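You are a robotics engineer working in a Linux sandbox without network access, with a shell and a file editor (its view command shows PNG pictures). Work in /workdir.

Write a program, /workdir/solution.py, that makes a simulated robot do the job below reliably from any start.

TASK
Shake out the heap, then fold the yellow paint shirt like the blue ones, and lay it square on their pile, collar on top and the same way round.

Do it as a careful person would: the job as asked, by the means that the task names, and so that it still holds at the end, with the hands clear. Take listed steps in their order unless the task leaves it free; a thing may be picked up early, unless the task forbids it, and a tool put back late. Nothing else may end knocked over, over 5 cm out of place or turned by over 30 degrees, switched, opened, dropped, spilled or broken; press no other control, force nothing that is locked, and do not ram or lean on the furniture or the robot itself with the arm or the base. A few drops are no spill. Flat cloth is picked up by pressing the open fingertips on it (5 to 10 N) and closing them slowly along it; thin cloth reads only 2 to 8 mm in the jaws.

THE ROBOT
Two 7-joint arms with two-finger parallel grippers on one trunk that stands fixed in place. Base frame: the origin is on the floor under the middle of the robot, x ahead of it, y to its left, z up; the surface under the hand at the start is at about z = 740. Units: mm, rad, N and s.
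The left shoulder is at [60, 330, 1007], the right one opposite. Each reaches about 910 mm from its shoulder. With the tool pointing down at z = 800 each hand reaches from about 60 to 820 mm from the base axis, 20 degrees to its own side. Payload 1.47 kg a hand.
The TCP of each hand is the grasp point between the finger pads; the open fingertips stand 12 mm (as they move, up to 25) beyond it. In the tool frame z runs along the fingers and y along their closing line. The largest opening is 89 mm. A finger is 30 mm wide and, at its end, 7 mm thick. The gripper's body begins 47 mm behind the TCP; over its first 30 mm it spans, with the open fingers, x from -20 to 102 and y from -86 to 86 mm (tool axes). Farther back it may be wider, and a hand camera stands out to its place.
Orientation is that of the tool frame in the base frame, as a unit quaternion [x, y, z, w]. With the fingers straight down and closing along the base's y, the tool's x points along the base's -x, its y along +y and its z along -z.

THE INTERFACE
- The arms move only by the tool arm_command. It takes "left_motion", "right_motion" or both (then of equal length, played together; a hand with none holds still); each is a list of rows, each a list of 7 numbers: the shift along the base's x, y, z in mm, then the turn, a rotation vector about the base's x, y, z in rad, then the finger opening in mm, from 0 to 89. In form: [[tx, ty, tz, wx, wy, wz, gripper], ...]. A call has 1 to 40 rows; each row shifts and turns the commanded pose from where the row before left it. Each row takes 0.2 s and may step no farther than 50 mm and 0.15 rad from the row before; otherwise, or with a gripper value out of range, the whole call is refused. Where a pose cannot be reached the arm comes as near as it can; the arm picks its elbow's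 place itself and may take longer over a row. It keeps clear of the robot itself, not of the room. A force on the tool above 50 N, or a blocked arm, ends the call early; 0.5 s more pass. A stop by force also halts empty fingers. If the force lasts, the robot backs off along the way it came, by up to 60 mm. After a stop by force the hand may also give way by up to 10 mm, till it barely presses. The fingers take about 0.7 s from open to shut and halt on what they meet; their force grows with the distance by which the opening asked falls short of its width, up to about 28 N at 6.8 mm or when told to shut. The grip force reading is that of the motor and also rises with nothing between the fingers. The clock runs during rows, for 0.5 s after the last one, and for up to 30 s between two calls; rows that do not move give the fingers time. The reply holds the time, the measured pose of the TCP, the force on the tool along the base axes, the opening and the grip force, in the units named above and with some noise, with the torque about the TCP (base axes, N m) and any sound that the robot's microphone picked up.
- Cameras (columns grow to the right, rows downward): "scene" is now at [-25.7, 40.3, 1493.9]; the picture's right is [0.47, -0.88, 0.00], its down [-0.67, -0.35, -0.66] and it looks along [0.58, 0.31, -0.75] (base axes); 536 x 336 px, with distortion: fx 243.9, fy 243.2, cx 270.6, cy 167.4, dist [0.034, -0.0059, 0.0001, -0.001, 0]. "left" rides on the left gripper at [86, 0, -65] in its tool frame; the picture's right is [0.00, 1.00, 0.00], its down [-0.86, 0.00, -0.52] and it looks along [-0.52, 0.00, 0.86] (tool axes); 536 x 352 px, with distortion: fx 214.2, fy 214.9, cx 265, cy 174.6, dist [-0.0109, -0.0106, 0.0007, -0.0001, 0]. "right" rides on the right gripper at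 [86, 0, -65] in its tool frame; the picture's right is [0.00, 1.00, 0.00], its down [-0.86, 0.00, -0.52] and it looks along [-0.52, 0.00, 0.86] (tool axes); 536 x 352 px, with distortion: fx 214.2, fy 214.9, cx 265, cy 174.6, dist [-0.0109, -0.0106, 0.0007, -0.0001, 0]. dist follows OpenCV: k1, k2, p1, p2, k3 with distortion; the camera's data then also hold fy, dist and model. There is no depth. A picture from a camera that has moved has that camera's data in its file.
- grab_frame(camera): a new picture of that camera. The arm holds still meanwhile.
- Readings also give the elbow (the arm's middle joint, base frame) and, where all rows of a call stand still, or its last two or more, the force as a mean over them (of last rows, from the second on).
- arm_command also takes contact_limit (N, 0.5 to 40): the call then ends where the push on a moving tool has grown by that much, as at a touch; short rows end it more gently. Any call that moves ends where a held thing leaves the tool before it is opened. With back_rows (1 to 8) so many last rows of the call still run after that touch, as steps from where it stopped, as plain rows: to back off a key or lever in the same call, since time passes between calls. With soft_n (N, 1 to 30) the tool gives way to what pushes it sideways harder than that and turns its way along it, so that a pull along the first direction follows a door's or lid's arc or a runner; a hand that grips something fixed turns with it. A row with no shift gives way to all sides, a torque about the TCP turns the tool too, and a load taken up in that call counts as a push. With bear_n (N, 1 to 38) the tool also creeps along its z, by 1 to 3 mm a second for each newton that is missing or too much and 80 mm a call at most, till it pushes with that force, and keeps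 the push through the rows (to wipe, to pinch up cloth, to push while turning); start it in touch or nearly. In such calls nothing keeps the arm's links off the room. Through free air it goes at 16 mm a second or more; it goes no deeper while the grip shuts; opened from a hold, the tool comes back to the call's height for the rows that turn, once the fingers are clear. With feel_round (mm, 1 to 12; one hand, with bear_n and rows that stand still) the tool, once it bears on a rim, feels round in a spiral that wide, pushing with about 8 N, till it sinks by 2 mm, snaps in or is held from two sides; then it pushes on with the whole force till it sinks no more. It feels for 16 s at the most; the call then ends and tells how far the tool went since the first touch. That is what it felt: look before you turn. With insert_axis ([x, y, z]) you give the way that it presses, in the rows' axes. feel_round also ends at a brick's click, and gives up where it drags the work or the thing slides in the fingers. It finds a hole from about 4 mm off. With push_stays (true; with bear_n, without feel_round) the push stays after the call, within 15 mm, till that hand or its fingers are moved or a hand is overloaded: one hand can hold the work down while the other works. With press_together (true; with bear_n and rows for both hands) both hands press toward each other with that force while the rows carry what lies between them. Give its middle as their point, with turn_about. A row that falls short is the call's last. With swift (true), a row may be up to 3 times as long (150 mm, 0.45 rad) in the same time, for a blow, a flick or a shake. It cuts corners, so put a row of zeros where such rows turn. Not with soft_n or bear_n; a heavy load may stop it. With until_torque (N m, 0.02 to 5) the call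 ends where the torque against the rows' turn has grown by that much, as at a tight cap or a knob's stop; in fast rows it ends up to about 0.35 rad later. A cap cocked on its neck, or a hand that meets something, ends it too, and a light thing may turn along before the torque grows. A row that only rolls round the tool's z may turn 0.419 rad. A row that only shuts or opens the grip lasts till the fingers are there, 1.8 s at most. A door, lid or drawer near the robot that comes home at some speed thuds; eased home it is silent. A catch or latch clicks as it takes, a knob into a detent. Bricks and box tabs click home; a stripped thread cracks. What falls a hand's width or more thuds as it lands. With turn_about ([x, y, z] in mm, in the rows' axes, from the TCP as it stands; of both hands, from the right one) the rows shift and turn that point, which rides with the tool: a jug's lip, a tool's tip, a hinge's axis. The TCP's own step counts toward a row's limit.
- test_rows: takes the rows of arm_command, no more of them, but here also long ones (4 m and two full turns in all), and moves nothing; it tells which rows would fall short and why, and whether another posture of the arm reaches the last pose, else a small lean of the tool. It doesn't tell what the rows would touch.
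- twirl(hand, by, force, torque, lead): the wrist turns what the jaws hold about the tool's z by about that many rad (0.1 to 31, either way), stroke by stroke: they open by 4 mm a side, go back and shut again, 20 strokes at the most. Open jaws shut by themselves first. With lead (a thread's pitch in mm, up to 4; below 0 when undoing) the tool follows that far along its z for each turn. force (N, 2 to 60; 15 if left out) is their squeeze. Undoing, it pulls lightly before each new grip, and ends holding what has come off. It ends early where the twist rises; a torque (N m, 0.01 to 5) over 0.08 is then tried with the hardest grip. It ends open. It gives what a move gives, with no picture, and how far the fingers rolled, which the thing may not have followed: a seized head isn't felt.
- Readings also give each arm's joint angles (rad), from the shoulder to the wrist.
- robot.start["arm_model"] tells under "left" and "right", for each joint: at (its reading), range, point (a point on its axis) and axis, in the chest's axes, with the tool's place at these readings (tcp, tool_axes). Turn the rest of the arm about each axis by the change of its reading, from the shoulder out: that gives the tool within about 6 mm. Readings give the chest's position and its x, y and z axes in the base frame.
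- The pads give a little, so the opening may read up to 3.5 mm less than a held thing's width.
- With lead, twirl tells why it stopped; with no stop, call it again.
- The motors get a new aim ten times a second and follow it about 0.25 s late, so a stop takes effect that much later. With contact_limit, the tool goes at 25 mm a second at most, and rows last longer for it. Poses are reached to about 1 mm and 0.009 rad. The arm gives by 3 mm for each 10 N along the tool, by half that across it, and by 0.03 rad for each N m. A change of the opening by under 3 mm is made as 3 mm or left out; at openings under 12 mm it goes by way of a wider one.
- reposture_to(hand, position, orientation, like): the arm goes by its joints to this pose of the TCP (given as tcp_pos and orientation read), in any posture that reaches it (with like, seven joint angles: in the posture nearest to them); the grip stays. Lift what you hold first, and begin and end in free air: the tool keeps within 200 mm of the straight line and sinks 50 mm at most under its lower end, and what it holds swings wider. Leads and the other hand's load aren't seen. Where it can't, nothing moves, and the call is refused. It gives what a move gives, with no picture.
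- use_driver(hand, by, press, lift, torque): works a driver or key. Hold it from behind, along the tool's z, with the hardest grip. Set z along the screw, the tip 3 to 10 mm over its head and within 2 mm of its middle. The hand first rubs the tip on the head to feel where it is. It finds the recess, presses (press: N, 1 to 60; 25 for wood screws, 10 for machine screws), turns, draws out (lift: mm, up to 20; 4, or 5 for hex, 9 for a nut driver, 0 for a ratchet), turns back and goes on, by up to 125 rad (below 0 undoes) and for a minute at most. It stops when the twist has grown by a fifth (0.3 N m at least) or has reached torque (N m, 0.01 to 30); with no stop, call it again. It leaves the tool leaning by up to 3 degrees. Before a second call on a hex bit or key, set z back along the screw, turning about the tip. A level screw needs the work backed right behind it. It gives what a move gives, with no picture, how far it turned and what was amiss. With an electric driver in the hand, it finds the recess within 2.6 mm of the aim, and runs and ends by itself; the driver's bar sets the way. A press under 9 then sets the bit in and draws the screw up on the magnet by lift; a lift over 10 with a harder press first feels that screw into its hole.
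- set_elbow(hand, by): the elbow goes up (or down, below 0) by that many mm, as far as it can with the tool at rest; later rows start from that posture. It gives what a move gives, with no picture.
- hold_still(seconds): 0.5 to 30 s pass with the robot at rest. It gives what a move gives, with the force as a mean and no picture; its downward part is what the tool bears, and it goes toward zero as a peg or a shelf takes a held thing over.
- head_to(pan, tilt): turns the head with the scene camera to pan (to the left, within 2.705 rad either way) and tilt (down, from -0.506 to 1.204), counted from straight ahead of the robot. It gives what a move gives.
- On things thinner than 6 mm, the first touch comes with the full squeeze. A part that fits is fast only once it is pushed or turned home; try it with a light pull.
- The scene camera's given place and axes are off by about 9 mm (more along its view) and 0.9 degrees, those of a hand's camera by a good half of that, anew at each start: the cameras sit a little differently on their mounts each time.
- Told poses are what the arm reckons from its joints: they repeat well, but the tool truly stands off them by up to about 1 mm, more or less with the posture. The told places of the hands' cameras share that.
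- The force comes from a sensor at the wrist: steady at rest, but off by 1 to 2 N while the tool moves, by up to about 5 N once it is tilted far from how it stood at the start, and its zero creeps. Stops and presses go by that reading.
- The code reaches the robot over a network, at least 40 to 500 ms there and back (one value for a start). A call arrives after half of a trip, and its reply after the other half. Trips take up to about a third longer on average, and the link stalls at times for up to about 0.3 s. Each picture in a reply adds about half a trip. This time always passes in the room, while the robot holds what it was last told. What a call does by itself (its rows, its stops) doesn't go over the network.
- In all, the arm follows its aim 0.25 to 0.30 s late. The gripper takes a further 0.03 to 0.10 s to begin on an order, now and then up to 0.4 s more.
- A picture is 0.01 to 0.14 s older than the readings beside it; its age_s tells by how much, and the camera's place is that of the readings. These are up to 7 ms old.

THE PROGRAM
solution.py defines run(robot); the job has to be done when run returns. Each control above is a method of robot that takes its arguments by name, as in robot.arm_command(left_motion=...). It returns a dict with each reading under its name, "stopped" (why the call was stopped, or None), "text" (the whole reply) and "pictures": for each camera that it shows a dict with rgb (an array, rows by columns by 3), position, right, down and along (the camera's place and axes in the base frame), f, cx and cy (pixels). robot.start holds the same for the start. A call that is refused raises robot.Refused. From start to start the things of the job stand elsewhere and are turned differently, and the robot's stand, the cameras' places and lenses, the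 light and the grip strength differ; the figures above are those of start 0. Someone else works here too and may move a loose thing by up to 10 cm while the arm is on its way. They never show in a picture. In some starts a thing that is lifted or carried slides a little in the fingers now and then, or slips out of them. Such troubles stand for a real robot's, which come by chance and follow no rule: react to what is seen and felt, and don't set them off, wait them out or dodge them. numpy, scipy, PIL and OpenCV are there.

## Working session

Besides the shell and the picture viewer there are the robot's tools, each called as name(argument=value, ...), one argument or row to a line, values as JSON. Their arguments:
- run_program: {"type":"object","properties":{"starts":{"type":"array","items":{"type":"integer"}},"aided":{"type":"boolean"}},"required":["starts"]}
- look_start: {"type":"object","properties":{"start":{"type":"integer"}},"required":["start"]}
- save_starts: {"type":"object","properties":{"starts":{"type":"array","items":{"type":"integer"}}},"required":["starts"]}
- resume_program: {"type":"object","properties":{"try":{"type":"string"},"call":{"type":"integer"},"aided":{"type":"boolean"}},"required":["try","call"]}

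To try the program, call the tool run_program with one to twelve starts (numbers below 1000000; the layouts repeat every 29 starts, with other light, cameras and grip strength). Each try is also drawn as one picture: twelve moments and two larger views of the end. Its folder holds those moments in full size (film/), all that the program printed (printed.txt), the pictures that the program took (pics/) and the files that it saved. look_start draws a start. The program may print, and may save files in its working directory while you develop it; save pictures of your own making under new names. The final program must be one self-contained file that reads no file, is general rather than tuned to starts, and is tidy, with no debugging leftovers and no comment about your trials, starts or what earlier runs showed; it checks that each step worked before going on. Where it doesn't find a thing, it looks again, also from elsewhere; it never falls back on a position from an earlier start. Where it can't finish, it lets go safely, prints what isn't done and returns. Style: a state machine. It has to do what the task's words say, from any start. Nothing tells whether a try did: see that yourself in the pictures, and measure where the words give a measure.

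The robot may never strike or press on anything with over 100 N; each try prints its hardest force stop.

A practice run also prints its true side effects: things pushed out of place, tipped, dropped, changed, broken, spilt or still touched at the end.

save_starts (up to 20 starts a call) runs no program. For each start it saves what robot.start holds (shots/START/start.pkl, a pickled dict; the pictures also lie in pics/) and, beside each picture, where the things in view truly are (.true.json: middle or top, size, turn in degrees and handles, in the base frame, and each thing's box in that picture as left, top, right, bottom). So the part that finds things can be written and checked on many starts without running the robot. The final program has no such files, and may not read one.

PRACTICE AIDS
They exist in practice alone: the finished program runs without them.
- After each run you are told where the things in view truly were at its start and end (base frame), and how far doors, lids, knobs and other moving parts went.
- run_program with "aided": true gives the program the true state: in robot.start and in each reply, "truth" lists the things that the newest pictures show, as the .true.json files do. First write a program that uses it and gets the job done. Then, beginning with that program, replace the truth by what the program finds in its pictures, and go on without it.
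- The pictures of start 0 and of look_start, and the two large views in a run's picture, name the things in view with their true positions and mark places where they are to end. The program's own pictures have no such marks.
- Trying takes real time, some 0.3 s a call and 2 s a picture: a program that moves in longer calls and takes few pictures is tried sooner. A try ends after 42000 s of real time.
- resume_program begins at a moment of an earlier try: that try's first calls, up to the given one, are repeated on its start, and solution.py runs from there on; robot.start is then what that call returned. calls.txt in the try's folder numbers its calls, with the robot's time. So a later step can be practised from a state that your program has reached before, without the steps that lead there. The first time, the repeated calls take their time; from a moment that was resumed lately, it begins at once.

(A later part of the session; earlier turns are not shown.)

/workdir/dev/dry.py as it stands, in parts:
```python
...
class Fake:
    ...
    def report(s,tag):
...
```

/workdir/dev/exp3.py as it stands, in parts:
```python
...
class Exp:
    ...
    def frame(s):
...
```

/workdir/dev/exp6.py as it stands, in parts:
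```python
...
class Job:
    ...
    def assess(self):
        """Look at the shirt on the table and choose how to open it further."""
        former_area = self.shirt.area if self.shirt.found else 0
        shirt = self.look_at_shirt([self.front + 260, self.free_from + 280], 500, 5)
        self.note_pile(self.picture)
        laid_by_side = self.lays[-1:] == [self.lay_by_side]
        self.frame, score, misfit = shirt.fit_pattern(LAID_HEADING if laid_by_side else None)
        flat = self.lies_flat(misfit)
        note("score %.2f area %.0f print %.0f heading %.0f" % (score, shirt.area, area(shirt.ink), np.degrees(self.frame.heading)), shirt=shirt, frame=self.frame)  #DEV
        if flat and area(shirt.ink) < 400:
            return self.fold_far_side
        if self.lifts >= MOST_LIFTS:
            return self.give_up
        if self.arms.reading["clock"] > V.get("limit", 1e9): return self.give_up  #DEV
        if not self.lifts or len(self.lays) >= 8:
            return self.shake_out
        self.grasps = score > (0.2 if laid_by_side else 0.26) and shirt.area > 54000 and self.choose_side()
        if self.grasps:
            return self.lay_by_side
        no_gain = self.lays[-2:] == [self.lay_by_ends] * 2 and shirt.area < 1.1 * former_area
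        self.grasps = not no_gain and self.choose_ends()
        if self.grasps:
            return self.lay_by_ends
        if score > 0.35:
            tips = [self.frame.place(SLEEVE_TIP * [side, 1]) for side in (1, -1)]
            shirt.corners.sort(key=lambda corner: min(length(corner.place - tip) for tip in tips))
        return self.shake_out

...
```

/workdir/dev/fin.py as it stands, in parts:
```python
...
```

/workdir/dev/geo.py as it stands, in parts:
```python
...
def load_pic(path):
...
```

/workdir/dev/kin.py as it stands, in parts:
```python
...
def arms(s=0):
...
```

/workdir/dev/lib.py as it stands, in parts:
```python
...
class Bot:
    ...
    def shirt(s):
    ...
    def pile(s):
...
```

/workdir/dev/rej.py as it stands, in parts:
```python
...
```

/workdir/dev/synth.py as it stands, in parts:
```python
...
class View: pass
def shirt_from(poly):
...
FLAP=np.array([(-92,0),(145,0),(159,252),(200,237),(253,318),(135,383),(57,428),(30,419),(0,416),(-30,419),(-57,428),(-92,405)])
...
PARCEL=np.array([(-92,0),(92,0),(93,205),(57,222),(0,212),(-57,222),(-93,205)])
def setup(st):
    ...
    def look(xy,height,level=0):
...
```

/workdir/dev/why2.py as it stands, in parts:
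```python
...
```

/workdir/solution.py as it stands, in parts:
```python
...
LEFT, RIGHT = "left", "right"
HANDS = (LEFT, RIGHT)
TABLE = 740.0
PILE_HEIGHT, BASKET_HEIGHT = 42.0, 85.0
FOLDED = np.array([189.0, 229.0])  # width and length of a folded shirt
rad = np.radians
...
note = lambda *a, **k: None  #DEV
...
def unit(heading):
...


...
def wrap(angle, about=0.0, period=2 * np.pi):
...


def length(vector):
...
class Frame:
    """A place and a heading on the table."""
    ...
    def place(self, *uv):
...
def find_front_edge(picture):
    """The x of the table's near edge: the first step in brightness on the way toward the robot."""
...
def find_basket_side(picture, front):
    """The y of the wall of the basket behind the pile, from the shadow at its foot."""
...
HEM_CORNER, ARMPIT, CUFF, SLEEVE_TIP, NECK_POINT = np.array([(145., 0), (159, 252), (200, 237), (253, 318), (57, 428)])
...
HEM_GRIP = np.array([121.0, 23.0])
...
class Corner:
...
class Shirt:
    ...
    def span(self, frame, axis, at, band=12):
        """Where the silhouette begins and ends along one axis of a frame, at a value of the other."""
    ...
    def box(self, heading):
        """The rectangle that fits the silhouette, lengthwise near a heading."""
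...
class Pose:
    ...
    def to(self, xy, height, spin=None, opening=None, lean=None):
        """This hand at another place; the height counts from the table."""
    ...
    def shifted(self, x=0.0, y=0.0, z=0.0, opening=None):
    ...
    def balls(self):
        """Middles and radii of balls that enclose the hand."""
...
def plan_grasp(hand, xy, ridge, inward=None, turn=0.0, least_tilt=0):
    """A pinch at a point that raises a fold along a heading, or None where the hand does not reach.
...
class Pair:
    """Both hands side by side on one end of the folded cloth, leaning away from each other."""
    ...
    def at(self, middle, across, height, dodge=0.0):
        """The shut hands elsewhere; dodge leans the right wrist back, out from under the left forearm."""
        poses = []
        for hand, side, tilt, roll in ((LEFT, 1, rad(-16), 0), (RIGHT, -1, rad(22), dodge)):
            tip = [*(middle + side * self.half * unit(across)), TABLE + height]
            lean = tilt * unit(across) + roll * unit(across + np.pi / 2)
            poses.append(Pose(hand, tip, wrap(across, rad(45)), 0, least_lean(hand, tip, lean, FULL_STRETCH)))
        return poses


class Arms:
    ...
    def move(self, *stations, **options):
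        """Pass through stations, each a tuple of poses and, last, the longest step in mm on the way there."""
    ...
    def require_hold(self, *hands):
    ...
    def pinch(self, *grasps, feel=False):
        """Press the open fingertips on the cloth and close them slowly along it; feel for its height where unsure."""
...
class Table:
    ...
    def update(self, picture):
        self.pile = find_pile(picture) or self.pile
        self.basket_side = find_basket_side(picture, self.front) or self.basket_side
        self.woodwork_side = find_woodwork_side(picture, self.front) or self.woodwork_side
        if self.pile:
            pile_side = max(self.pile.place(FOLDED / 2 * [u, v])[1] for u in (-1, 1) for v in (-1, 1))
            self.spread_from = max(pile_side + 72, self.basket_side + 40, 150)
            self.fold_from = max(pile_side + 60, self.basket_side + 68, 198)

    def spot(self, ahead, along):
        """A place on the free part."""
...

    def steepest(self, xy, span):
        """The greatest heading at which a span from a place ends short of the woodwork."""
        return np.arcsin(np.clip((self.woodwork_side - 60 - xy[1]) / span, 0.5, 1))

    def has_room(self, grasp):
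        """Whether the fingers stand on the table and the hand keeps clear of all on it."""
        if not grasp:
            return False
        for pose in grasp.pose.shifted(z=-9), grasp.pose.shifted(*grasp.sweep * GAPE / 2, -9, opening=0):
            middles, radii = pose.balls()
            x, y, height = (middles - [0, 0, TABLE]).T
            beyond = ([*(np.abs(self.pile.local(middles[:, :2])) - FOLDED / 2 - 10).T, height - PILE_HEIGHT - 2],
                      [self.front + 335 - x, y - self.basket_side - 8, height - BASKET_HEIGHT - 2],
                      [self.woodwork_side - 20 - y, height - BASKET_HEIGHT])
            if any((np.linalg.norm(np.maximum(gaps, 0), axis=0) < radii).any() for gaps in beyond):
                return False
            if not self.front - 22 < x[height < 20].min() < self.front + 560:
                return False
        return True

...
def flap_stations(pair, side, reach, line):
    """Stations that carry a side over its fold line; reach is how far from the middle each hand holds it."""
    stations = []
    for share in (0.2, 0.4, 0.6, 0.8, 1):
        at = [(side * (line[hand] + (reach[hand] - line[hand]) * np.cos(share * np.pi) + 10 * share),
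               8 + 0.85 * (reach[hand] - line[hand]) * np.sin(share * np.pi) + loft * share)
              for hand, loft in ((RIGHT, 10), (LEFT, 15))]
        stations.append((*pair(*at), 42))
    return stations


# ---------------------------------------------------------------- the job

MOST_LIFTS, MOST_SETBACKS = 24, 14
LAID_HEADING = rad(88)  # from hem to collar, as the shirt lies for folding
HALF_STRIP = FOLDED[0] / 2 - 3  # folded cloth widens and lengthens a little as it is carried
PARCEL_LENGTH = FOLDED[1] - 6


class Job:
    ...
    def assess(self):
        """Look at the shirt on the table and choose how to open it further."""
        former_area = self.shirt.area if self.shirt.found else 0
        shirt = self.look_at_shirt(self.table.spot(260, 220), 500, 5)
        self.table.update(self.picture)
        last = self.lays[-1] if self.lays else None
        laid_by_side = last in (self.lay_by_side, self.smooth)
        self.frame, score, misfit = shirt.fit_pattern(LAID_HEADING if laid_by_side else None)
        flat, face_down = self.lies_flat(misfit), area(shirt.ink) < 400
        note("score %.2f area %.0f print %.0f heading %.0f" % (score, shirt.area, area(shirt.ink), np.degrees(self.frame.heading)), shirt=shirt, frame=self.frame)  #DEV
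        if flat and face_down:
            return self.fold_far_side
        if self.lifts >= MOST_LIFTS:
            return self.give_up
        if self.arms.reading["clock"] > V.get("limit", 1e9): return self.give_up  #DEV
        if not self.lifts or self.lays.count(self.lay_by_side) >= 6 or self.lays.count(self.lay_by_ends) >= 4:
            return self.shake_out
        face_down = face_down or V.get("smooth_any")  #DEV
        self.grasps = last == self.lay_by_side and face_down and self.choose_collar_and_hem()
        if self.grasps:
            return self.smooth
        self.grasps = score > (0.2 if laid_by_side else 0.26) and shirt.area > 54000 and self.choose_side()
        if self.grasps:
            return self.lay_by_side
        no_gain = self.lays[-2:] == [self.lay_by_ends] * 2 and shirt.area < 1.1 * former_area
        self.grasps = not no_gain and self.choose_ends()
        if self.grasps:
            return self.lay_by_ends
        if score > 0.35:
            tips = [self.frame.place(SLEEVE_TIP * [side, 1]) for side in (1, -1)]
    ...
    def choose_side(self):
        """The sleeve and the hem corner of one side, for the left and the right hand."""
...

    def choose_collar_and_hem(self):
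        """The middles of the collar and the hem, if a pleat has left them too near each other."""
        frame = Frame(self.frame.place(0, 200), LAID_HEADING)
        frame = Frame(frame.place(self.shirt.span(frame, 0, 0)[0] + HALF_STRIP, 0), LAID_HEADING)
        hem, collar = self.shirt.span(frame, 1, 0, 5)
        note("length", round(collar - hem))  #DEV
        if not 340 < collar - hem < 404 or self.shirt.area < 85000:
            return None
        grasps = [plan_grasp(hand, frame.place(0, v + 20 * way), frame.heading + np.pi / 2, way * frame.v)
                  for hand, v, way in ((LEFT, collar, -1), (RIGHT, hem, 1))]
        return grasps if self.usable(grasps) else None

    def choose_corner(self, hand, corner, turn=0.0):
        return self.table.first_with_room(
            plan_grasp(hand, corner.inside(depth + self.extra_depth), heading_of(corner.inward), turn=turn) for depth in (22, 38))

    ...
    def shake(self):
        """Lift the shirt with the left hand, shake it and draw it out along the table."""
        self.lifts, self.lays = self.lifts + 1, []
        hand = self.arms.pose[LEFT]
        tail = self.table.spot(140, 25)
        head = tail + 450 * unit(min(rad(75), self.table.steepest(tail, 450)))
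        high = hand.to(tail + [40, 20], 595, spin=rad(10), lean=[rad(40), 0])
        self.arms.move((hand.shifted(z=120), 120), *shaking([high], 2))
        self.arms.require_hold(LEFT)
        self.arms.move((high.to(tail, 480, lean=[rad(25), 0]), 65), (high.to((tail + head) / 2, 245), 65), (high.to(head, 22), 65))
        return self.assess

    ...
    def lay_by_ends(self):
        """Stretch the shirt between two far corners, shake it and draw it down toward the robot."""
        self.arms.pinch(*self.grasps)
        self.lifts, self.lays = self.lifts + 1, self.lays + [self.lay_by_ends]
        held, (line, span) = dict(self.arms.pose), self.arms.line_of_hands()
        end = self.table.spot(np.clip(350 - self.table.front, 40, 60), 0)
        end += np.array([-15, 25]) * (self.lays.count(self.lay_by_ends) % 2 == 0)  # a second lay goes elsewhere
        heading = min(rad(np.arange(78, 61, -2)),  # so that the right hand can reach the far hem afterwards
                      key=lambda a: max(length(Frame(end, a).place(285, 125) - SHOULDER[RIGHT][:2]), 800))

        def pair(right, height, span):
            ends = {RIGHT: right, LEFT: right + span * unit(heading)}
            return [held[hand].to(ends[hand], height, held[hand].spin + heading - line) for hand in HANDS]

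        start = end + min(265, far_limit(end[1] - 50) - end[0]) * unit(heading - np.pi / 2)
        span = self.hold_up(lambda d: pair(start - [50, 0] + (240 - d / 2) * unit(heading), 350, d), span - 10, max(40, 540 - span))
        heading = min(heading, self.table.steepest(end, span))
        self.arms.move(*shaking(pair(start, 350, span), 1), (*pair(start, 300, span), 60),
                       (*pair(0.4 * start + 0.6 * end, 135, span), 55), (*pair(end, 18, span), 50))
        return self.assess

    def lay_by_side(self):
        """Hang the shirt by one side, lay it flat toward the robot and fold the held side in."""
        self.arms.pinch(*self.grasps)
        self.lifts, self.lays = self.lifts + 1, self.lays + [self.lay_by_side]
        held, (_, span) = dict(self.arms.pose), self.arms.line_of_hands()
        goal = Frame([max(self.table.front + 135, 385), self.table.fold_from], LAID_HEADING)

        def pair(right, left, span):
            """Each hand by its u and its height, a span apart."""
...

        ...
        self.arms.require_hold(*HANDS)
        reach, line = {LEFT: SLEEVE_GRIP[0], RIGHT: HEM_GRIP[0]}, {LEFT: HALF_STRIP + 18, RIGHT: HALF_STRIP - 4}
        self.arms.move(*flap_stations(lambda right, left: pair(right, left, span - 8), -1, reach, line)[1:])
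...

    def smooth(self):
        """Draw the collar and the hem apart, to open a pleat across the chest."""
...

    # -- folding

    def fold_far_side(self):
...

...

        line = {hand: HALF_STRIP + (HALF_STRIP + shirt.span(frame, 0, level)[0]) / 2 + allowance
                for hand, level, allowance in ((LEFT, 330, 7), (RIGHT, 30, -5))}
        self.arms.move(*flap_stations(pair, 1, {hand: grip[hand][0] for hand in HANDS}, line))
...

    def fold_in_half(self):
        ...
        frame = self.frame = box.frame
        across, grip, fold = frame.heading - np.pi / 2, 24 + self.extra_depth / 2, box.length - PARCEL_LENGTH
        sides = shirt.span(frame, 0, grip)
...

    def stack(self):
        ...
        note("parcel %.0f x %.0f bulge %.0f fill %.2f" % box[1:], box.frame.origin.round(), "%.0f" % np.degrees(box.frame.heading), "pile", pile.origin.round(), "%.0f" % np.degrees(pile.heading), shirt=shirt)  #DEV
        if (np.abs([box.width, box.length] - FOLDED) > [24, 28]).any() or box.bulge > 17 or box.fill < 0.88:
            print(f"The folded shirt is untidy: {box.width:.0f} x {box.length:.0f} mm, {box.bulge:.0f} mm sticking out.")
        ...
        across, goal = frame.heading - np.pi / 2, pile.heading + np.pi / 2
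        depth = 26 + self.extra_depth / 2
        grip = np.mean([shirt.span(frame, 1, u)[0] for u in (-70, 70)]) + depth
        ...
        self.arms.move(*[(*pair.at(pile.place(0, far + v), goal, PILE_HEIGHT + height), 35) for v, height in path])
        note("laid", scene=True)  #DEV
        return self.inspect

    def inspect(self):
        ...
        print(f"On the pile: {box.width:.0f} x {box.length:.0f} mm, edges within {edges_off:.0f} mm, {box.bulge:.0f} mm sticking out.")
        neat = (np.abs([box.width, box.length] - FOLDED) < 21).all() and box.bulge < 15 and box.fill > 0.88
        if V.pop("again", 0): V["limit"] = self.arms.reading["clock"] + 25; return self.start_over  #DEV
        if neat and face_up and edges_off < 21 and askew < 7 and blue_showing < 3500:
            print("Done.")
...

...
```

View /workdir/dev/v.png

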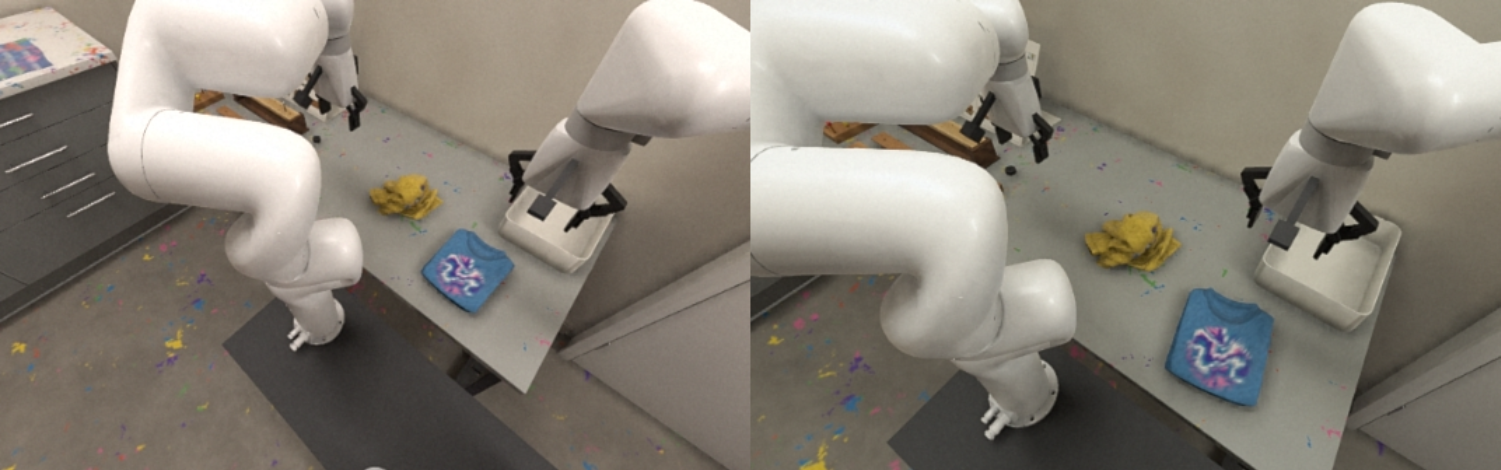

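```bash
cd /workdir; cp solution.py dev/exp7.py; python3 - <<'EOF'
import re
s=open('solution.py').read()
def rep(a,b,n=1):
    global s
    assert s.count(a)==n,(a,s.count(a)); s=s.replace(a,b)
def cut(start,end):
    global s
    i=s.index(start); j=s.index(end,i); s=s[:i]+s[j:]
# no smoothing pull
cut('    def choose_collar_and_hem(self):','    def choose_corner(')
cut('    def smooth(self):','    # -- folding')
cut('        face_down = face_down or V.get("smooth_any")','        self.grasps = score >')
rep('''        last = self.lays[-1] if self.lays else None
        laid_by_side = last in (self.lay_by_side, self.smooth)
''','''        laid_by_side = self.lays[-1:] == [self.lay_by_side]
''')
# woodwork, trail
rep('PILE_HEIGHT, BASKET_HEIGHT = 42.0, 85.0','PILE_HEIGHT, BASKET_HEIGHT, WOODWORK_HEIGHT = 42.0, 85.0, 75.0')
rep('[self.woodwork_side - 20 - y, height - BASKET_HEIGHT]','[self.woodwork_side - 10 - y, height - WOODWORK_HEIGHT]')
rep('''    def steepest(self, xy, span):
        """The greatest heading at which a span from a place ends short of the woodwork."""
        return np.arcsin(np.clip((self.woodwork_side - 60 - xy[1]) / span, 0.5, 1))''','''    def steepest(self, xy, span, margin):
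        """The greatest heading at which a span from a place ends a margin short of the woodwork."""
        return np.arcsin(np.clip((self.woodwork_side - margin - xy[1]) / span, 0.5, 1))''')
rep('''        tail = self.table.spot(140, 25)
        head = tail + 450 * unit(min(rad(75), self.table.steepest(tail, 450)))''','''        tail = self.table.spot(130, 5)
        head = tail + 450 * unit(min(rad(75), self.table.steepest(tail, 450, 125)))''')
rep('self.table.steepest(end, span))','self.table.steepest(end, span, 60))')
# measures
rep('''MOST_LIFTS, MOST_SETBACKS = 24, 14''','''MOST_LIFTS, MOST_SETBACKS = 30, 16''')
rep('''HALF_STRIP = FOLDED[0] / 2 - 3  # folded cloth widens and lengthens a little as it is carried
PARCEL_LENGTH = FOLDED[1] - 6
''','''PARCEL = FOLDED - 12  # folded cloth widens and lengthens a little as it is carried
HALF_STRIP = PARCEL[0] / 2
''')
rep('RIGHT: HALF_STRIP - 4}','RIGHT: HALF_STRIP - 5}')
rep('((LEFT, 330, 7), (RIGHT, 30, -5))','((LEFT, 330, 7), (RIGHT, 30, -12))')
rep('24 + self.extra_depth / 2, box.length - PARCEL_LENGTH','24 + self.extra_depth / 2, NECK_POINT[1] - 5 - PARCEL[1]')
rep('(np.abs([box.width, box.length] - FOLDED) > [24, 28]).any() or box.bulge > 17','(np.abs([box.width, box.length] - PARCEL) > [20, 24]).any() or box.bulge > 14')
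i=s.index('        depth = 26 + self.extra_depth / 2'); j=s.index('        note("laid"')
s=s[:i]+'''        grip = np.mean([shirt.span(frame, 1, u)[0] for u in (-70, 70)]) + 26 + self.extra_depth / 2
        sides = shirt.span(frame, 0, grip)
        pair = Pair(frame.place(np.mean(sides), grip), across, max(np.ptp(sides) / 2 - 22, 58), frame.v, 52, rad(5))
        self.arms.pinch(*pair.grasps)
        lifted = frame.place(0, grip + 50)
        self.arms.move((*pair.at(frame.place(0, grip + 10), across, 60), 40), (*pair.at(lifted, across, 155, rad(22)), 40),
                       (*pair.at((lifted + pile.origin + [0, 200]) / 2, (across + goal) / 2, PILE_HEIGHT + 250, rad(11)), 40))
        self.arms.require_hold(*HANDS)
        note("hanging", scene=True)  #DEV
        path = [(125, 250)] * 6 + [(118, 205), (80, 165), (14, 110), (-64, 48), (-96, 16)]  # the swing dies down first
        self.arms.move(*[(*pair.at(pile.place(0, v), goal, PILE_HEIGHT + height), 35) for v, height in path])
'''+s[j:]
# brush variant
rep('''        stations.append((*pair(*at), 42))
    return stations
''','''        stations.append((*pair(*at), 42))
    if V.get("brush"):  #DEV
        opened = [p.shifted(opening=30) for p in stations[-1][:2]]; way = -side * unit(LAID_HEADING - np.pi / 2)  #DEV
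        stations += [(*opened, 48)] * 3 + [(opened[0].shifted(z=-V["brush"] + 4 * (side > 0)), opened[1], 48)]  #DEV
        stations += [(opened[0].shifted(*way * 45, -V["brush"] + 4 * (side > 0)), opened[1].shifted(*way * 25), 24)] * 2  #DEV
    return stations
''')
rep('''        neat = (np.abs([box.width, box.length] - FOLDED) < 21).all() and box.bulge < 15 and box.fill > 0.88''','''        neat = (np.abs([box.width, box.length] - FOLDED) < 19).all() and box.bulge < 10 and box.fill > 0.89
        if V.get("extra"): V["extra"](self, globals())  #DEV''')
rep('edges_off < 21 and askew < 7','edges_off < 19 and askew < 6')
open('solution.py','w').write(s)
EOF
cat > dev/variants.py <<'EOF'
import numpy as np,pickle
B={101:0,104:4,94:9,110:0,113:4,88:9,111:0,96:4,95:9,102:0,105:4,107:9}
PAT={101,104,95,102}
def extra(J,G):
    V=G['V']; pile=J.table.pile; n=V['n']=V.get('n',0)+1; V['limit']=0
    def views(tag):
        P=[J.look(pile.origin+[0,dy],h) for dy,h in ((190,300),(60,270),(-30,270))]
        pickle.dump(P,open(f'stereo_{tag}.pkl','wb')); G['note']('views',tag)
    views('a')
    if V['start'] in PAT:
        L=J.arms.pose['left']
        for u,v in ((-45,-85),(45,-85),(0,25)):
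            at=lambda h:L.to(pile.place(u,v),42+h,spin=0,opening=0)
            J.arms.move((at(70),100),(at(30),30)); J.arms.move((at(-5),10),contact_limit=8); J.arms.move((at(70),30))
        views('b')
def choose(s,V,robot):
    V.update(limit=215,start=s,brush=B.get(s,0),extra=extra)
EOF
cat dev/synth.py | head -50; cd dev; python3 why2.py 010:72:{1,2,4} 010:84:{1,2} 010:30:{1,2}  010:{74,82}:1
```

```text
"""End-game dry run on drawn silhouettes, over all layouts."""
from dry import *
import cv2
class View: pass
def shirt_from(poly):
    sh=S.Shirt.__new__(S.Shirt); sh.found=True
    sh.mask=S.filled(np.round(S.to_cell(poly)).astype(np.int32)); sh.area=S.area(sh.mask); sh.ink=sh.mask&False
    sh.view=View(); sh.view.blue=sh.ink
    sh.edge=S.resample(S.from_cell(S.contour(sh.mask)[:,0]),4); sh.corners=sh.find_corners(); return sh
FLAP=np.array([(-92,0),(145,0),(159,252),(200,237),(253,318),(135,383),(57,428),(30,419),(0,416),(-30,419),(-57,428),(-92,405)])
STRIP=np.array([(-90,0),(90,0),(93,405),(57,422),(0,412),(-57,422),(-93,405)])
PARCEL=np.array([(-92,0),(92,0),(93,205),(57,222),(0,212),(-57,222),(-93,205)])
def setup(st):
    F=Fake(st,[None]); J=S.Job(F); J.table=S.Table(F.front); J.table.pile=F.pile
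    S.find_pile=lambda p: None; S.remounted=lambda p,e: p; S.find_basket_side=lambda p,f: F.basket[1]+115; S.find_woodwork_side=lambda p,f: 820+F.dy
    J.table.update(None)
    def look(xy,height,level=0):
        J.picture=J.look(xy,height); J.shirt=shirt_from(J.poly()); return J.shirt
    J.look_at_shirt=look
    return F,J
if __name__=='__main__':
    for st in map(int,sys.argv[1:]):
        F,J=setup(st); g=S.Frame([max(J.table.front+135,385),J.table.fold_from-10],np.radians(89))
        J.poly=lambda: g.place(FLAP); J.look([400,400],400); F.bad=[]; F.gap=1e9; J.shirt=shirt_from(J.poly()); J.lifts=1
        nxt=J.assess(); nxt=nxt()
        J.poly=lambda: J.frame.place(STRIP); nxt=nxt()
        J.poly=lambda: J.frame.place(PARCEL); nxt=nxt()
        J.look(J.table.pile.origin,380); F.report(f'{st} {nxt.__name__}')
010:72:1 shake_out L [510. 780.] nn R [296. 354.] YY len 477 pile side 226 wood 822 tailaim [388. 323.]
010:72:2 shake_out L [529. 770.] nn R [318. 376.] YY len 447 pile side 227 wood 822 tailaim [388. 324.]
010:72:4 shake_out L [532. 784.] nn R [440. 362.] YY len 432 pile side 227 wood 822 tailaim [388. 324.]
010:84:1 shake_out L [466. 776.] nn R [273. 348.] YY len 470 pile side 215 wood 820 tailaim [338. 312.]
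010:84:2 shake_out L [468. 768.] nn R [292. 352.] YY len 451 pile side 215 wood 818 tailaim [338. 312.]
010:30:1 shake_out L [441. 743.] nn R [293. 278.] YY len 488 pile side 177 wood 776 tailaim [328. 274.]
010:30:2 shake_out L [430. 736.] nn R [392. 294.] YY len 443 pile side 178 wood 776 tailaim [328. 275.]
010:74:1 lay_by_en L [566. 640.] YY R [384. 196.] YY len 480 pile side 78 wood 720 tailaim [444. 175.]
010:82:1 lay_by_en L [469. 637.] YY R [282. 192.] YY len 482 pile side 78 wood 724 tailaim [346. 175.]
```

```bash
cd /workdir/dev; sed -i 's/^STRIP=.*/STRIP=np.array([(-84,0),(84,0),(89,405),(57,422),(0,412),(-57,422),(-89,405)])/; s/^PARCEL=.*/PARCEL=np.array([(-86,0),(86,0),(89,200),(57,215),(0,205),(-57,215),(-89,200)])/; s/(-92,0),(145,0)/(-86,0),(145,0)/; s/(-92,405)\])/(-89,405)])/' synth.py; cat > trail.py <<'EOF'
from synth import *
from solution import *
rng=np.random.default_rng(0)
for st in range(29):
    F,J=setup(st); t=J.table; tail=t.spot(130,5); hd=min(rad(75),t.steepest(tail,450,125)); head=tail+450*unit(hd); okL=okR=0; N=30
    for _ in range(N):
        l=head+rng.uniform(10,38)*unit(hd+rng.normal(0,.4)); a=hd+rng.normal(0,.13); r=l-rng.uniform(430,495)*unit(a)
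        turn=wrap(rad(75)-a)
        okL+=bool(J.choose_corner(LEFT,Corner(l,-unit(hd+rng.normal(0,.3)),.2),turn)); okR+=bool(J.choose_corner(RIGHT,Corner(r,unit(a+rng.normal(0,.5)),.25),turn))
    print('%d:%.0f L%d R%d'%(st,np.degrees(hd),okL,okR),end=' | ')
EOF
python3 trail.py; echo; python3 synth.py 14 17 7 9 24 6 1 8 15 18 20 2>&1 | cut -c1-170
```

```text
0:75 L30 R30 | 1:59 L30 R29 | 2:75 L30 R29 | 3:67 L30 R30 | 4:75 L30 R30 | 5:75 L30 R30 | 6:75 L30 R30 | 7:74 L30 R30 | 8:75 L30 R30 | 9:75 L30 R30 | 10:75 L30 R29 | 11:75 L30 R30 | 12:75 L30 R30 | 13:75 L30 R30 | 14:63 L30 R30 | 15:75 L30 R30 | 16:75 L30 R29 | 17:67 L30 R30 | 18:75 L30 R30 | 19:75 L30 R30 | 20:75 L30 R30 | 21:75 L30 R30 | 22:75 L30 R30 | 23:66 L30 R29 | 24:75 L30 R29 | 25:75 L30 R30 | 26:65 L30 R30 | 27:75 L30 R30 | 28:75 L30 R30 | 
14 inspect clock 46 gap 12(stack:4/26:L24R22) {'left': [-0.5, 2.2], 'right': [-2.1, 1.8]} [array([ 510.,  276., 1057.]), array([ 462.,  149., 1057.])] bad 0
17 inspect clock 46 gap 8(stack:3/25:L24R22) {'left': [-0.5, 2.3], 'right': [-2.0, 1.8]} [array([ 446.,  276., 1057.]), array([ 411.,  148., 1056.])] bad 0
7 inspect clock 46 gap 12(stack:4/26:L24R22) {'left': [-0.4, 2.2], 'right': [-2.1, 1.8]} [array([ 461.,  244., 1057.]), array([ 412.,  117., 1057.])] bad 0
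9 inspect clock 46 gap 13(fold_in_half:6/21:L24R22) {'left': [-0.2, 2.2], 'right': [-2.0, 1.6]} [array([548.,  21., 841.]), array([410.,  24., 840.])] bad 0
24 inspect clock 46 gap 11(stack:4/27:L24R22) {'left': [-0.2, 2.5], 'right': [-2.2, 1.9]} [array([ 449.,   98., 1057.]), array([ 402.,  -28., 1057.])] bad 0
6 inspect clock 46 gap 9(stack:4/27:L24R22) {'left': [-0.2, 2.6], 'right': [-2.2, 1.9]} [array([ 443.,  129., 1057.]), array([ 402.,    2., 1057.])] bad 0
1 inspect clock 46 gap 7(stack:3/25:L24R22) {'left': [-0.4, 2.4], 'right': [-2.1, 1.9]} [array([ 444.,  255., 1057.]), array([ 414.,  126., 1056.])] bad 0
8 inspect clock 46 gap 9(stack:4/26:L24R22) {'left': [-0.3, 2.3], 'right': [-2.0, 1.9]} [array([ 482.,  228., 1057.]), array([ 446.,   99., 1055.])] bad 0
15 inspect clock 46 gap 10(stack:4/26:L24R22) {'left': [-0.3, 2.2], 'right': [-2.1, 1.9]} [array([ 504.,  205., 1057.]), array([ 464.,   76., 1057.])] bad 0
18 inspect clock 46 gap 13(stack:4/27:L24R22) {'left': [-0.3, 2.3], 'right': [-2.2, 1.9]} [array([ 504.,  223., 1057.]), array([ 441.,  101., 1057.])] bad 0
20 inspect clock 46 gap 10(stack:4/26:L24R22) {'left': [-0.2, 2.2], 'right': [-2.1, 1.9]} [array([ 495.,  170., 1057.]), array([ 457.,   41., 1057.])] bad 0
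```

```bash
cd /workdir/dev; cat dry.py | cut -c1-220; for d in 16 22; do sed "s/PILE_HEIGHT + 250, rad(11))/PILE_HEIGHT + 250, rad($d))/" ../solution.py > /tmp/solution.py; echo $d; PYTHONPATH=/tmp python3 - <<'EOF' 2>&1 | cut -c1-90
import sys; sys.path.insert(0,'/tmp'); import solution; sys.argv=['x','17','6','1','8','9','14']; sys.path.insert(0,'/workdir/dev')
exec(open('/workdir/dev/synth.py').read())
EOF
done
```

```text
"""Dry run of single states on a kinematic stand-in, with recorded pictures."""
import sys,glob,json,time,pickle; sys.path[:0]=['/workdir/dev','/workdir']
import numpy as np
from scipy.spatial.transform import Rotation as Rot
from geo import load_pic
from kin import Arm
import solution as S
H=('left','right')
def cloud(a,q,g):
    p,R,P,A=a.fk(q); pts=[]
    for z,y,r in((17,g/2+3,9),(-10,g/2+8,15),(-40,g/2+16,18),(-62,g/2+24,18)):
        for sg in(-1,1):
            for x in(-6,6): pts.append((*(p+R@[x,sg*y,z]),r))
    for z in(-75,-105,-135):
        for y in(-22,22): pts.append((*(p+R@[0,y,z]),34))
    pts.append((*(p+R@[87,0,-66]),19)); pts.append((*(p+R@[62,0,-95]),10))
    for z in(-70,-105): pts.append((*(p+R@[-52,0,z]),20))
    for z in(-170,-210,-250): pts.append((*(p+R@[0,0,z]),46))
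    for i,j,r in((3,4,50),(4,5,46),(5,6,50)):
        for t in np.linspace(0,1,5): pts.append((*(P[i]+(P[j]-P[i])*t),r))
    return np.array(pts)
def relax(a,q,h):
    t,Q,P,A=a.fk(q); J=np.vstack([np.cross(A,t-P).T/300,A.T]); n=np.linalg.svd(J)[2][-1]
    want=np.zeros(7); want[2]=(0 if h=='left' else 0.25)-q[2]; want[4]=-0.5*q[4]
    return q+np.clip(0.4*(n@want),-.08,.08)*n
class Fake:
    class Refused(Exception): pass
    def __init__(s,start,pics):
        s.start=pickle.load(open(f'/workdir/shots/{start}/start.pkl','rb')); s.pics=pics; s.tag=''
        th=sum([json.load(open(f'/workdir/shots/{start}/pics/000_{c}.true.json'))['things'] for c in('scene','left','right')],[])
        P=max([t for t in th if 'folded' in t['name']],key=lambda t:t['centre'][2]); s.pile=S.Frame(P['centre'][:2],np.radians(P['yaw']+90))
        c=[t for t in th if 'yellow' in t['name']][0]['centre']; s.front=250+round((c[0]-525)/50)*50; s.dy=round((c[1]-420)/50)*50
        B=[t for t in th if 'basket' in t['name']]; s.basket=np.array(B[0]['centre'][:2] if B else [s.front+490,s.dy+15])
        s.a={h:Arm(s.start['arm_model'][h]) for h in H}; s.q={h:s.a[h].at.copy() for h in H}; s.clock=0; s.g={h:89 for h in H}; s.gap=1e9; s.j7={h:[9,-9] for h in H}; s.bad=[]
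    def reply(s):
        r={'clock':round(s.clock,1),'stopped':None,'text':'','pictures':{}}
        for h in H:
            p,R,_,_=s.a[h].fk(s.q[h]); r[h+'_tcp_pos']=p.round(1).tolist(); r[h+'_orientation']=Rot.from_matrix(R).as_quat().tolist()
            r[h+'_wrist_force']=[0,0,0]; r[h+'_width']=max(4,s.g[h]); r[h+'_grip_force']=0; r[h+'_joint angles']=s.q[h].tolist()
        return r
    def arm_command(s,left_motion=None,right_motion=None,**kw):
        M={h:m for h,m in zip(H,(left_motion,right_motion)) if m is not None}; n=len(list(M.values())[0]); assert n<=40 and all(len(m)==n for m in M.values())
        k=3 if kw.get('swift') else 1
        assert not(k==3 and kw.get('bear_n'))
        T={h:list(s.a[h].fk(s.q[h])[:2]) for h in M}; who=sys._getframe(2).f_code.co_name
        for i in range(n):
            for h in M:
                row=M[h][i]; assert np.linalg.norm(row[:3])<=50*k and np.linalg.norm(row[3:6])<=.15*k and 0<=row[6]<=89,row
                T[h][0]=T[h][0]+row[:3]; T[h][1]=Rot.from_rotvec(row[3:6]).as_matrix()@T[h][1]; q0=s.q[h]
                s.q[h],e,w=s.a[h].ik(relax(s.a[h],q0,h),*T[h]); s.g[h]=row[6]; P=s.a[h].fk(s.q[h])[2]
                s.j7[h]=[min(s.j7[h][0],s.q[h][6]),max(s.j7[h][1],s.q[h][6])]
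                if e>3 or w>.03 or np.abs(s.q[h]-q0).max()>.4*k or P[3:,2].min()<810: s.bad.append(f"{who} {h} row{i}/{n} {T[h][0].round()} e{e:.0f} w{w:.2f} q{s.q[h].round(2)} jump{np.abs(s.q[h]-q0).max():.2f}")
            a,b=[cloud(s.a[h],s.q[h],s.g[h]) for h in H]
            for h,c in zip(H,(a,b)):
                t=c[:29]; own=(np.hypot(t[:,0]-60,t[:,1]-S.SHOULDER[h][1])-t[:,3]-75)[t[:,2]<1130]
                if len(own) and own.min()<10: s.bad.append(f'{who} {h} near own base {own.min():.0f} row{i}/{n} q{s.q[h].round(2)}')
                low=t[16:]; low=low[low[:,2]-low[:,3]<S.TABLE+92]
                if s.basket is not None and len(low) and (np.abs(low[:,:2]-s.basket)<low[:,3:]+[155,135]).all(1).any(): s.bad.append(f'{who} {h} BASKET row{i}/{n}')
                if len(low) and (low[:,2]-low[:,3]).min()<S.TABLE+12: s.bad.append(f'{who} {h} TABLE row{i}/{n}')
                if s.pile is not None and len(low) and ((np.abs(s.pile.local(low[:,:2]))<low[:,3:]+[95,115]).all(1)&(low[:,2]-low[:,3]<S.TABLE+S.PILE_HEIGHT+6)).any(): s.bad.append(f'{who} {h} PILE row{i}/{n}')
            D=(np.linalg.norm(a[:,None,:3]-b[None,:,:3],axis=2)-a[:,None,3]-b[None,:,3]); d=D.min()
            if d<s.gap: ij=np.unravel_index(D.argmin(),D.shape); s.gap=d; s.where=f'{who}:{i}/{n}:L{ij[0]}R{ij[1]}'; s.at=[s.a[h].fk(s.q[h])[0].round() for h in H]
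        s.clock+=n*.2+.8
        return s.reply()
    def grab_frame(s,camera):
        s.clock+=.35; return {'pictures':{camera:s.pics[0]}}
    def report(s,tag):
        print(tag,'clock %.0f gap %.0f(%s)'%(s.clock,s.gap,s.where),{h:np.round(s.j7[h],1).tolist() for h in H},s.at if s.gap<40 else '','bad',len(s.bad))
        for b in s.bad[:1]+s.bad[1:][-1:]: print('      ',b)
        s.bad=[]; s.gap=1e9; s.clock=0; s.j7={h:[9,-9] for h in H}
if __name__=='__main__':
    run=sys.argv[1]
    for st in map(int,sys.argv[2:]):
        pics=[load_pic(f) for f in sorted(glob.glob(f'/workdir/runs/{run}_start{st}/pics/*left.png'))[1:]]
        F=Fake(st%29,pics[:1]); J=S.Job(F); nxt=J.survey(); nxt(); F.report(f'{st} first')
        for k,p in enumerate(pics[1:]):
            F.pics=[p]; J.lifts=1
            try:
                nxt=J.assess(); name=nxt.__name__; nxt()
            except S.Interrupted as e: name='interrupted '+str(e)
            F.report(f'{st}:{k+2} {name}')
16
Traceback (most recent call last):
  File "<stdin>", line 1, in <module>
  File "/tmp/solution.py", line 4, in <module>
    import cv2
ModuleNotFoundError: No module named 'cv2'
22
Traceback (most recent call last):
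  File "<stdin>", line 1, in <module>
  File "/tmp/solution.py", line 4, in <module>
    import cv2
ModuleNotFoundError: No module named 'cv2'
```

```bash
cd /workdir/dev; cp ../solution.py /tmp/base.py; t(){ echo "== $1"; sed "$1" /tmp/base.py > ../solution.py; python3 synth.py 17 6 1 8 9 14 2>&1 | awk '{printf "%s %s bad%s | ", $1,$6,$NF}'; echo; }; t 's/xx/xx/'; t 's/PILE_HEIGHT + 250, rad(11))/PILE_HEIGHT + 250, rad(4))/'; t 's/PILE_HEIGHT + 250, rad(11))/PILE_HEIGHT + 250, rad(18))/'; t 's/(RIGHT, -1, rad(22), dodge)/(RIGHT, -1, rad(26), dodge)/'; t 's/(LEFT, 1, rad(-16), 0)/(LEFT, 1, rad(-20), 0)/';  cp /tmp/base.py ../solution.py
```

```text
== s/xx/xx/
17 8(stack:3/25:L24R22) bad0 | 6 9(stack:4/27:L24R22) bad0 | 1 7(stack:3/25:L24R22) bad0 | 8 9(stack:4/26:L24R22) bad0 | 9 13(fold_in_half:6/21:L24R22) bad0 | 14 12(stack:4/26:L24R22) bad0 | 
== s/PILE_HEIGHT + 250, rad(11))/PILE_HEIGHT + 250, rad(4))/
17 4(stack:3/25:L24R22) bad0 | 6 6(stack:4/27:L24R22) bad0 | 1 3(stack:3/25:L24R22) bad0 | 8 6(stack:3/26:L24R22) bad0 | 9 10(stack:4/27:L24R22) bad0 | 14 8(stack:3/26:L24R22) bad0 | 
== s/PILE_HEIGHT + 250, rad(11))/PILE_HEIGHT + 250, rad(18))/
17 12(stack:4/25:L24R22) bad0 | 6 13(fold_in_half:0/21:L24R22) bad0 | 1 12(stack:4/25:L24R22) bad0 | 8 13(fold_in_half:5/21:L24R22) bad0 | 9 13(fold_in_half:6/21:L24R22) bad0 | 14 13(fold_in_half:6/21:L24R22) bad0 | 
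== s/(RIGHT, -1, rad(22), dodge)/(RIGHT, -1, rad(26), dodge)/
17 13(pinch:4/7:L24R22) bad0 | 6 14(pinch:4/6:L24R22) bad0 | 1 14(pinch:4/6:L24R22) bad0 | 8 14(pinch:4/6:L24R22) bad0 | 9 14(pinch:4/6:L24R22) bad0 | 14 13(pinch:4/7:L24R22) bad0 | 
== s/(LEFT, 1, rad(-16), 0)/(LEFT, 1, rad(-20), 0)/
17 13(pinch:4/7:L24R22) bad0 | 6 14(pinch:4/6:L24R22) bad0 | 1 13(stack:3/25:L24R22) bad0 | 8 14(pinch:4/6:L24R22) bad0 | 9 14(pinch:4/6:L24R22) bad0 | 14 13(pinch:4/7:L24R22) bad0 | 
```

```bash
cd /workdir; sed -i 's/(RIGHT, -1, rad(22), dodge)/(RIGHT, -1, rad(25), dodge)/; s/PILE_HEIGHT + 250, rad(11))/PILE_HEIGHT + 250, rad(15))/' solution.py; cd dev; python3 synth.py $(seq 0 28) 2>&1 | awk '{printf "%s %s %s| ", $1,substr($6,1,8),$NF}'; echo; python3 - <<'EOF' 2>&1 | cut -c1-200
from synth import *
import variants,os
os.chdir('/tmp')
for st in (24,14,9):
    F,J=setup(st); S.V.update(brush=9,start=101); g=S.Frame([max(J.table.front+135,385),J.table.fold_from-10],np.radians(89))
    J.poly=lambda: g.place(FLAP); J.look([400,400],400); F.bad=[]; F.gap=1e9; J.shirt=shirt_from(J.poly()); J.lifts=1
    J.assess()(); J.look([400,400],400); F.report('far+brush'); J.grasps=J.choose_side(); J.lay_by_side(); J.look([400,400],400); F.report('side+brush')
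    variants.extra(J,vars(S)); F.report('extra')
EOF
cd ..
```

```text
0 14(pinch 0| 1 14(pinch 0| 2 14(pinch 0| 3 12(pinch 0| 4 14(pinch 0| 5 14(pinch 0| 6 14(pinch 0| 7 14(pinch 0| 8 14(pinch 0| 9 14(pinch 0| 10 14(pinch 8| pinch  row6/7| pinch  row6/9| 11 14(pinch 0| 12 14(pinch 8| pinch  row6/7| pinch  row6/9| 13 14(pinch 0| 14 13(pinch 0| 15 14(pinch 0| 16 13(pinch 0| 17 13(pinch 0| 18 13(pinch 0| 19 14(pinch 0| 20 14(pinch 0| 21 14(pinch 0| 22 14(pinch 0| 23 14(pinch 0| 24 14(pinch 0| 25 14(pinch 0| 26 13(stack 0| 27 14(pinch 0| 28 14(pinch 0| 
far+brush clock 17 gap 125(fold_far_side:8/17:L24R22) {'left': [-0.2, 2.3], 'right': [-2.2, -0.4]}  bad 0
side+brush clock 21 gap 141(hold_up:2/6:L24R22) {'left': [-0.3, 1.3], 'right': [-0.7, -0.2]}  bad 0
extra clock 25 gap 120(look:1/2:L28R32) {'left': [-0.3, 1.2], 'right': [-1.1, -0.4]}  bad 0
far+brush clock 17 gap 131(fold_far_side:8/17:L24R22) {'left': [-0.4, 2.2], 'right': [-2.1, -0.4]}  bad 0
side+brush clock 21 gap 137(look:0/9:L31R28) {'left': [-0.3, 1.2], 'right': [-0.8, -0.2]}  bad 0
extra clock 24 gap 107(look:1/2:L15R22) {'left': [-0.2, 0.7], 'right': [-0.5, -0.4]}  bad 0
far+brush clock 17 gap 143(fold_far_side:4/17:L24R22) {'left': [-0.2, 2.2], 'right': [-2.0, -0.2]}  bad 0
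side+brush clock 21 gap 151(hold_up:3/6:L25R22) {'left': [-0.3, 1.3], 'right': [-0.7, -0.1]}  bad 0
extra clock 25 gap 78(look:0/2:L14R22) {'left': [-0.1, 1.1], 'right': [-0.9, -0.4]}  bad 0
```

```bash
cd /workdir/dev; python3 synth.py 10 12 2>&1 | cut -c1-200; python3 - <<'EOF'
from synth import *
for st in (10,12):
    F,J=setup(st); print(F.front,F.basket,J.table.basket_side,J.table.fold_from)
EOF
grep -h "## *table" ../runs/009_start{39,41}/detail.txt
```

```text
10 inspect clock 46 gap 14(pinch:4/6:L24R22) {'left': [-0.2, 2.2], 'right': [-2.1, 1.9]} [array([452., 186., 800.]), array([314., 189., 801.])] bad 8
       pinch right BASKET row6/7
       pinch right BASKET row6/9
12 inspect clock 46 gap 14(pinch:4/6:L24R22) {'left': [-0.3, 2.6], 'right': [-2.1, 1.9]} [array([452., 211., 800.]), array([314., 214., 801.])] bad 8
       pinch right BASKET row6/7
       pinch right BASKET row6/9
200 [690  15] 130 198
200 [689.  40.] 155.0 223.0
```

```bash
cd /workdir/dev; python3 - <<'EOF'
from synth import *
from solution import *
for st in range(29):
    F,J=setup(st); t=J.table; out=''
    for dx,dy in ((0,-10),(20,-10),(0,-25),(20,-25),(35,-20)):
        g=Frame([max(t.front+135,385)+dx,t.fold_from+dy],rad(89)); G=plan_grasp(RIGHT,g.place(HEM_GRIP),g.heading,-g.u)
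        m,r=G.pose.shifted(z=-9).balls(); x,y,h=(m-[0,0,TABLE]).T
        gap=(np.linalg.norm(np.maximum([t.front+340-x,y-t.basket_side,h-85],0),axis=0)-r).min(); out+=' %3.0f'%gap
    if min(map(int,out.split()))<12: print(st,t.front,t.basket_side,t.fold_from,'tilt %.0f'%np.degrees(length(G.pose.lean)),out)
EOF
python3 - <<'EOF'
import json,glob
for st in (10,12):
  for c in ('scene','left','right'):
    for t in json.load(open(f'/workdir/shots/{st}/pics/000_{c}.true.json'))['things']:
        if 'basket' in t['name']: print(st,{k:t[k] for k in ('centre','size','yaw')})
EOF
python3 - <<'EOF'
import sys,glob; sys.path[:0]=['/workdir/dev','/workdir']
from geo import load_pic
from solution import *
for s in (39,41):
    p=load_pic(sorted(glob.glob(f'/workdir/runs/009_start{s}/pics/*left.png'))[1]); f=find_front_edge(p); print(f,find_basket_side(p,f))
EOF
```

```text
0 250 118.0 198.7496511499943 tilt 12   48  30  45  24  11
4 200 110.0 198 tilt 12   24  17  14   5   4
5 250 130 198 tilt 12   44  23  40  20   5
7 200 142.0 246.4384255257409 tilt 18   24  19  17   8  10
10 200 130 198 tilt 12    6  -2  -1 -11 -14
12 200 155.0 223.0 tilt 18   -2  -9  -6 -18 -23
15 250 130 202.36295802412428 tilt 12   45  25  41  21   6
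27 250 147.0 226.5 tilt 18   45  24  41  21   6
12 {'centre': [689.0, 40.0, 782.0], 'size': [300.0, 230.0, 85.0], 'yaw': -179.0}
12 {'centre': [689.0, 40.0, 782.0], 'size': [300.0, 230.0, 85.0], 'yaw': -179.0}
12 {'centre': [689.0, 40.0, 782.0], 'size': [300.0, 230.0, 85.0], 'yaw': -179.0}
212.0 112.0
216.0 170.0
```

```bash
cd /workdir; sed -i 's/self.basket_side + 68, 198/self.basket_side + 92, 198/' solution.py; cd dev; python3 synth.py 0 3 4 5 7 9 10 12 15 18 27 2>&1 | awk '{printf "%s %s %s| ", $1,substr($6,1,8),$NF}'
```

```text
0 14(pinch 0| 3 12(pinch 0| 4 14(pinch 0| 5 13(pinch 0| 7 14(pinch 0| 9 14(pinch 0| 10 13(pinch 0| 12 14(pinch 9| pinch  row5/7| pinch  row6/9| 15 13(pinch 0| 18 13(pinch 0| 27 13(pinch 0| 
```

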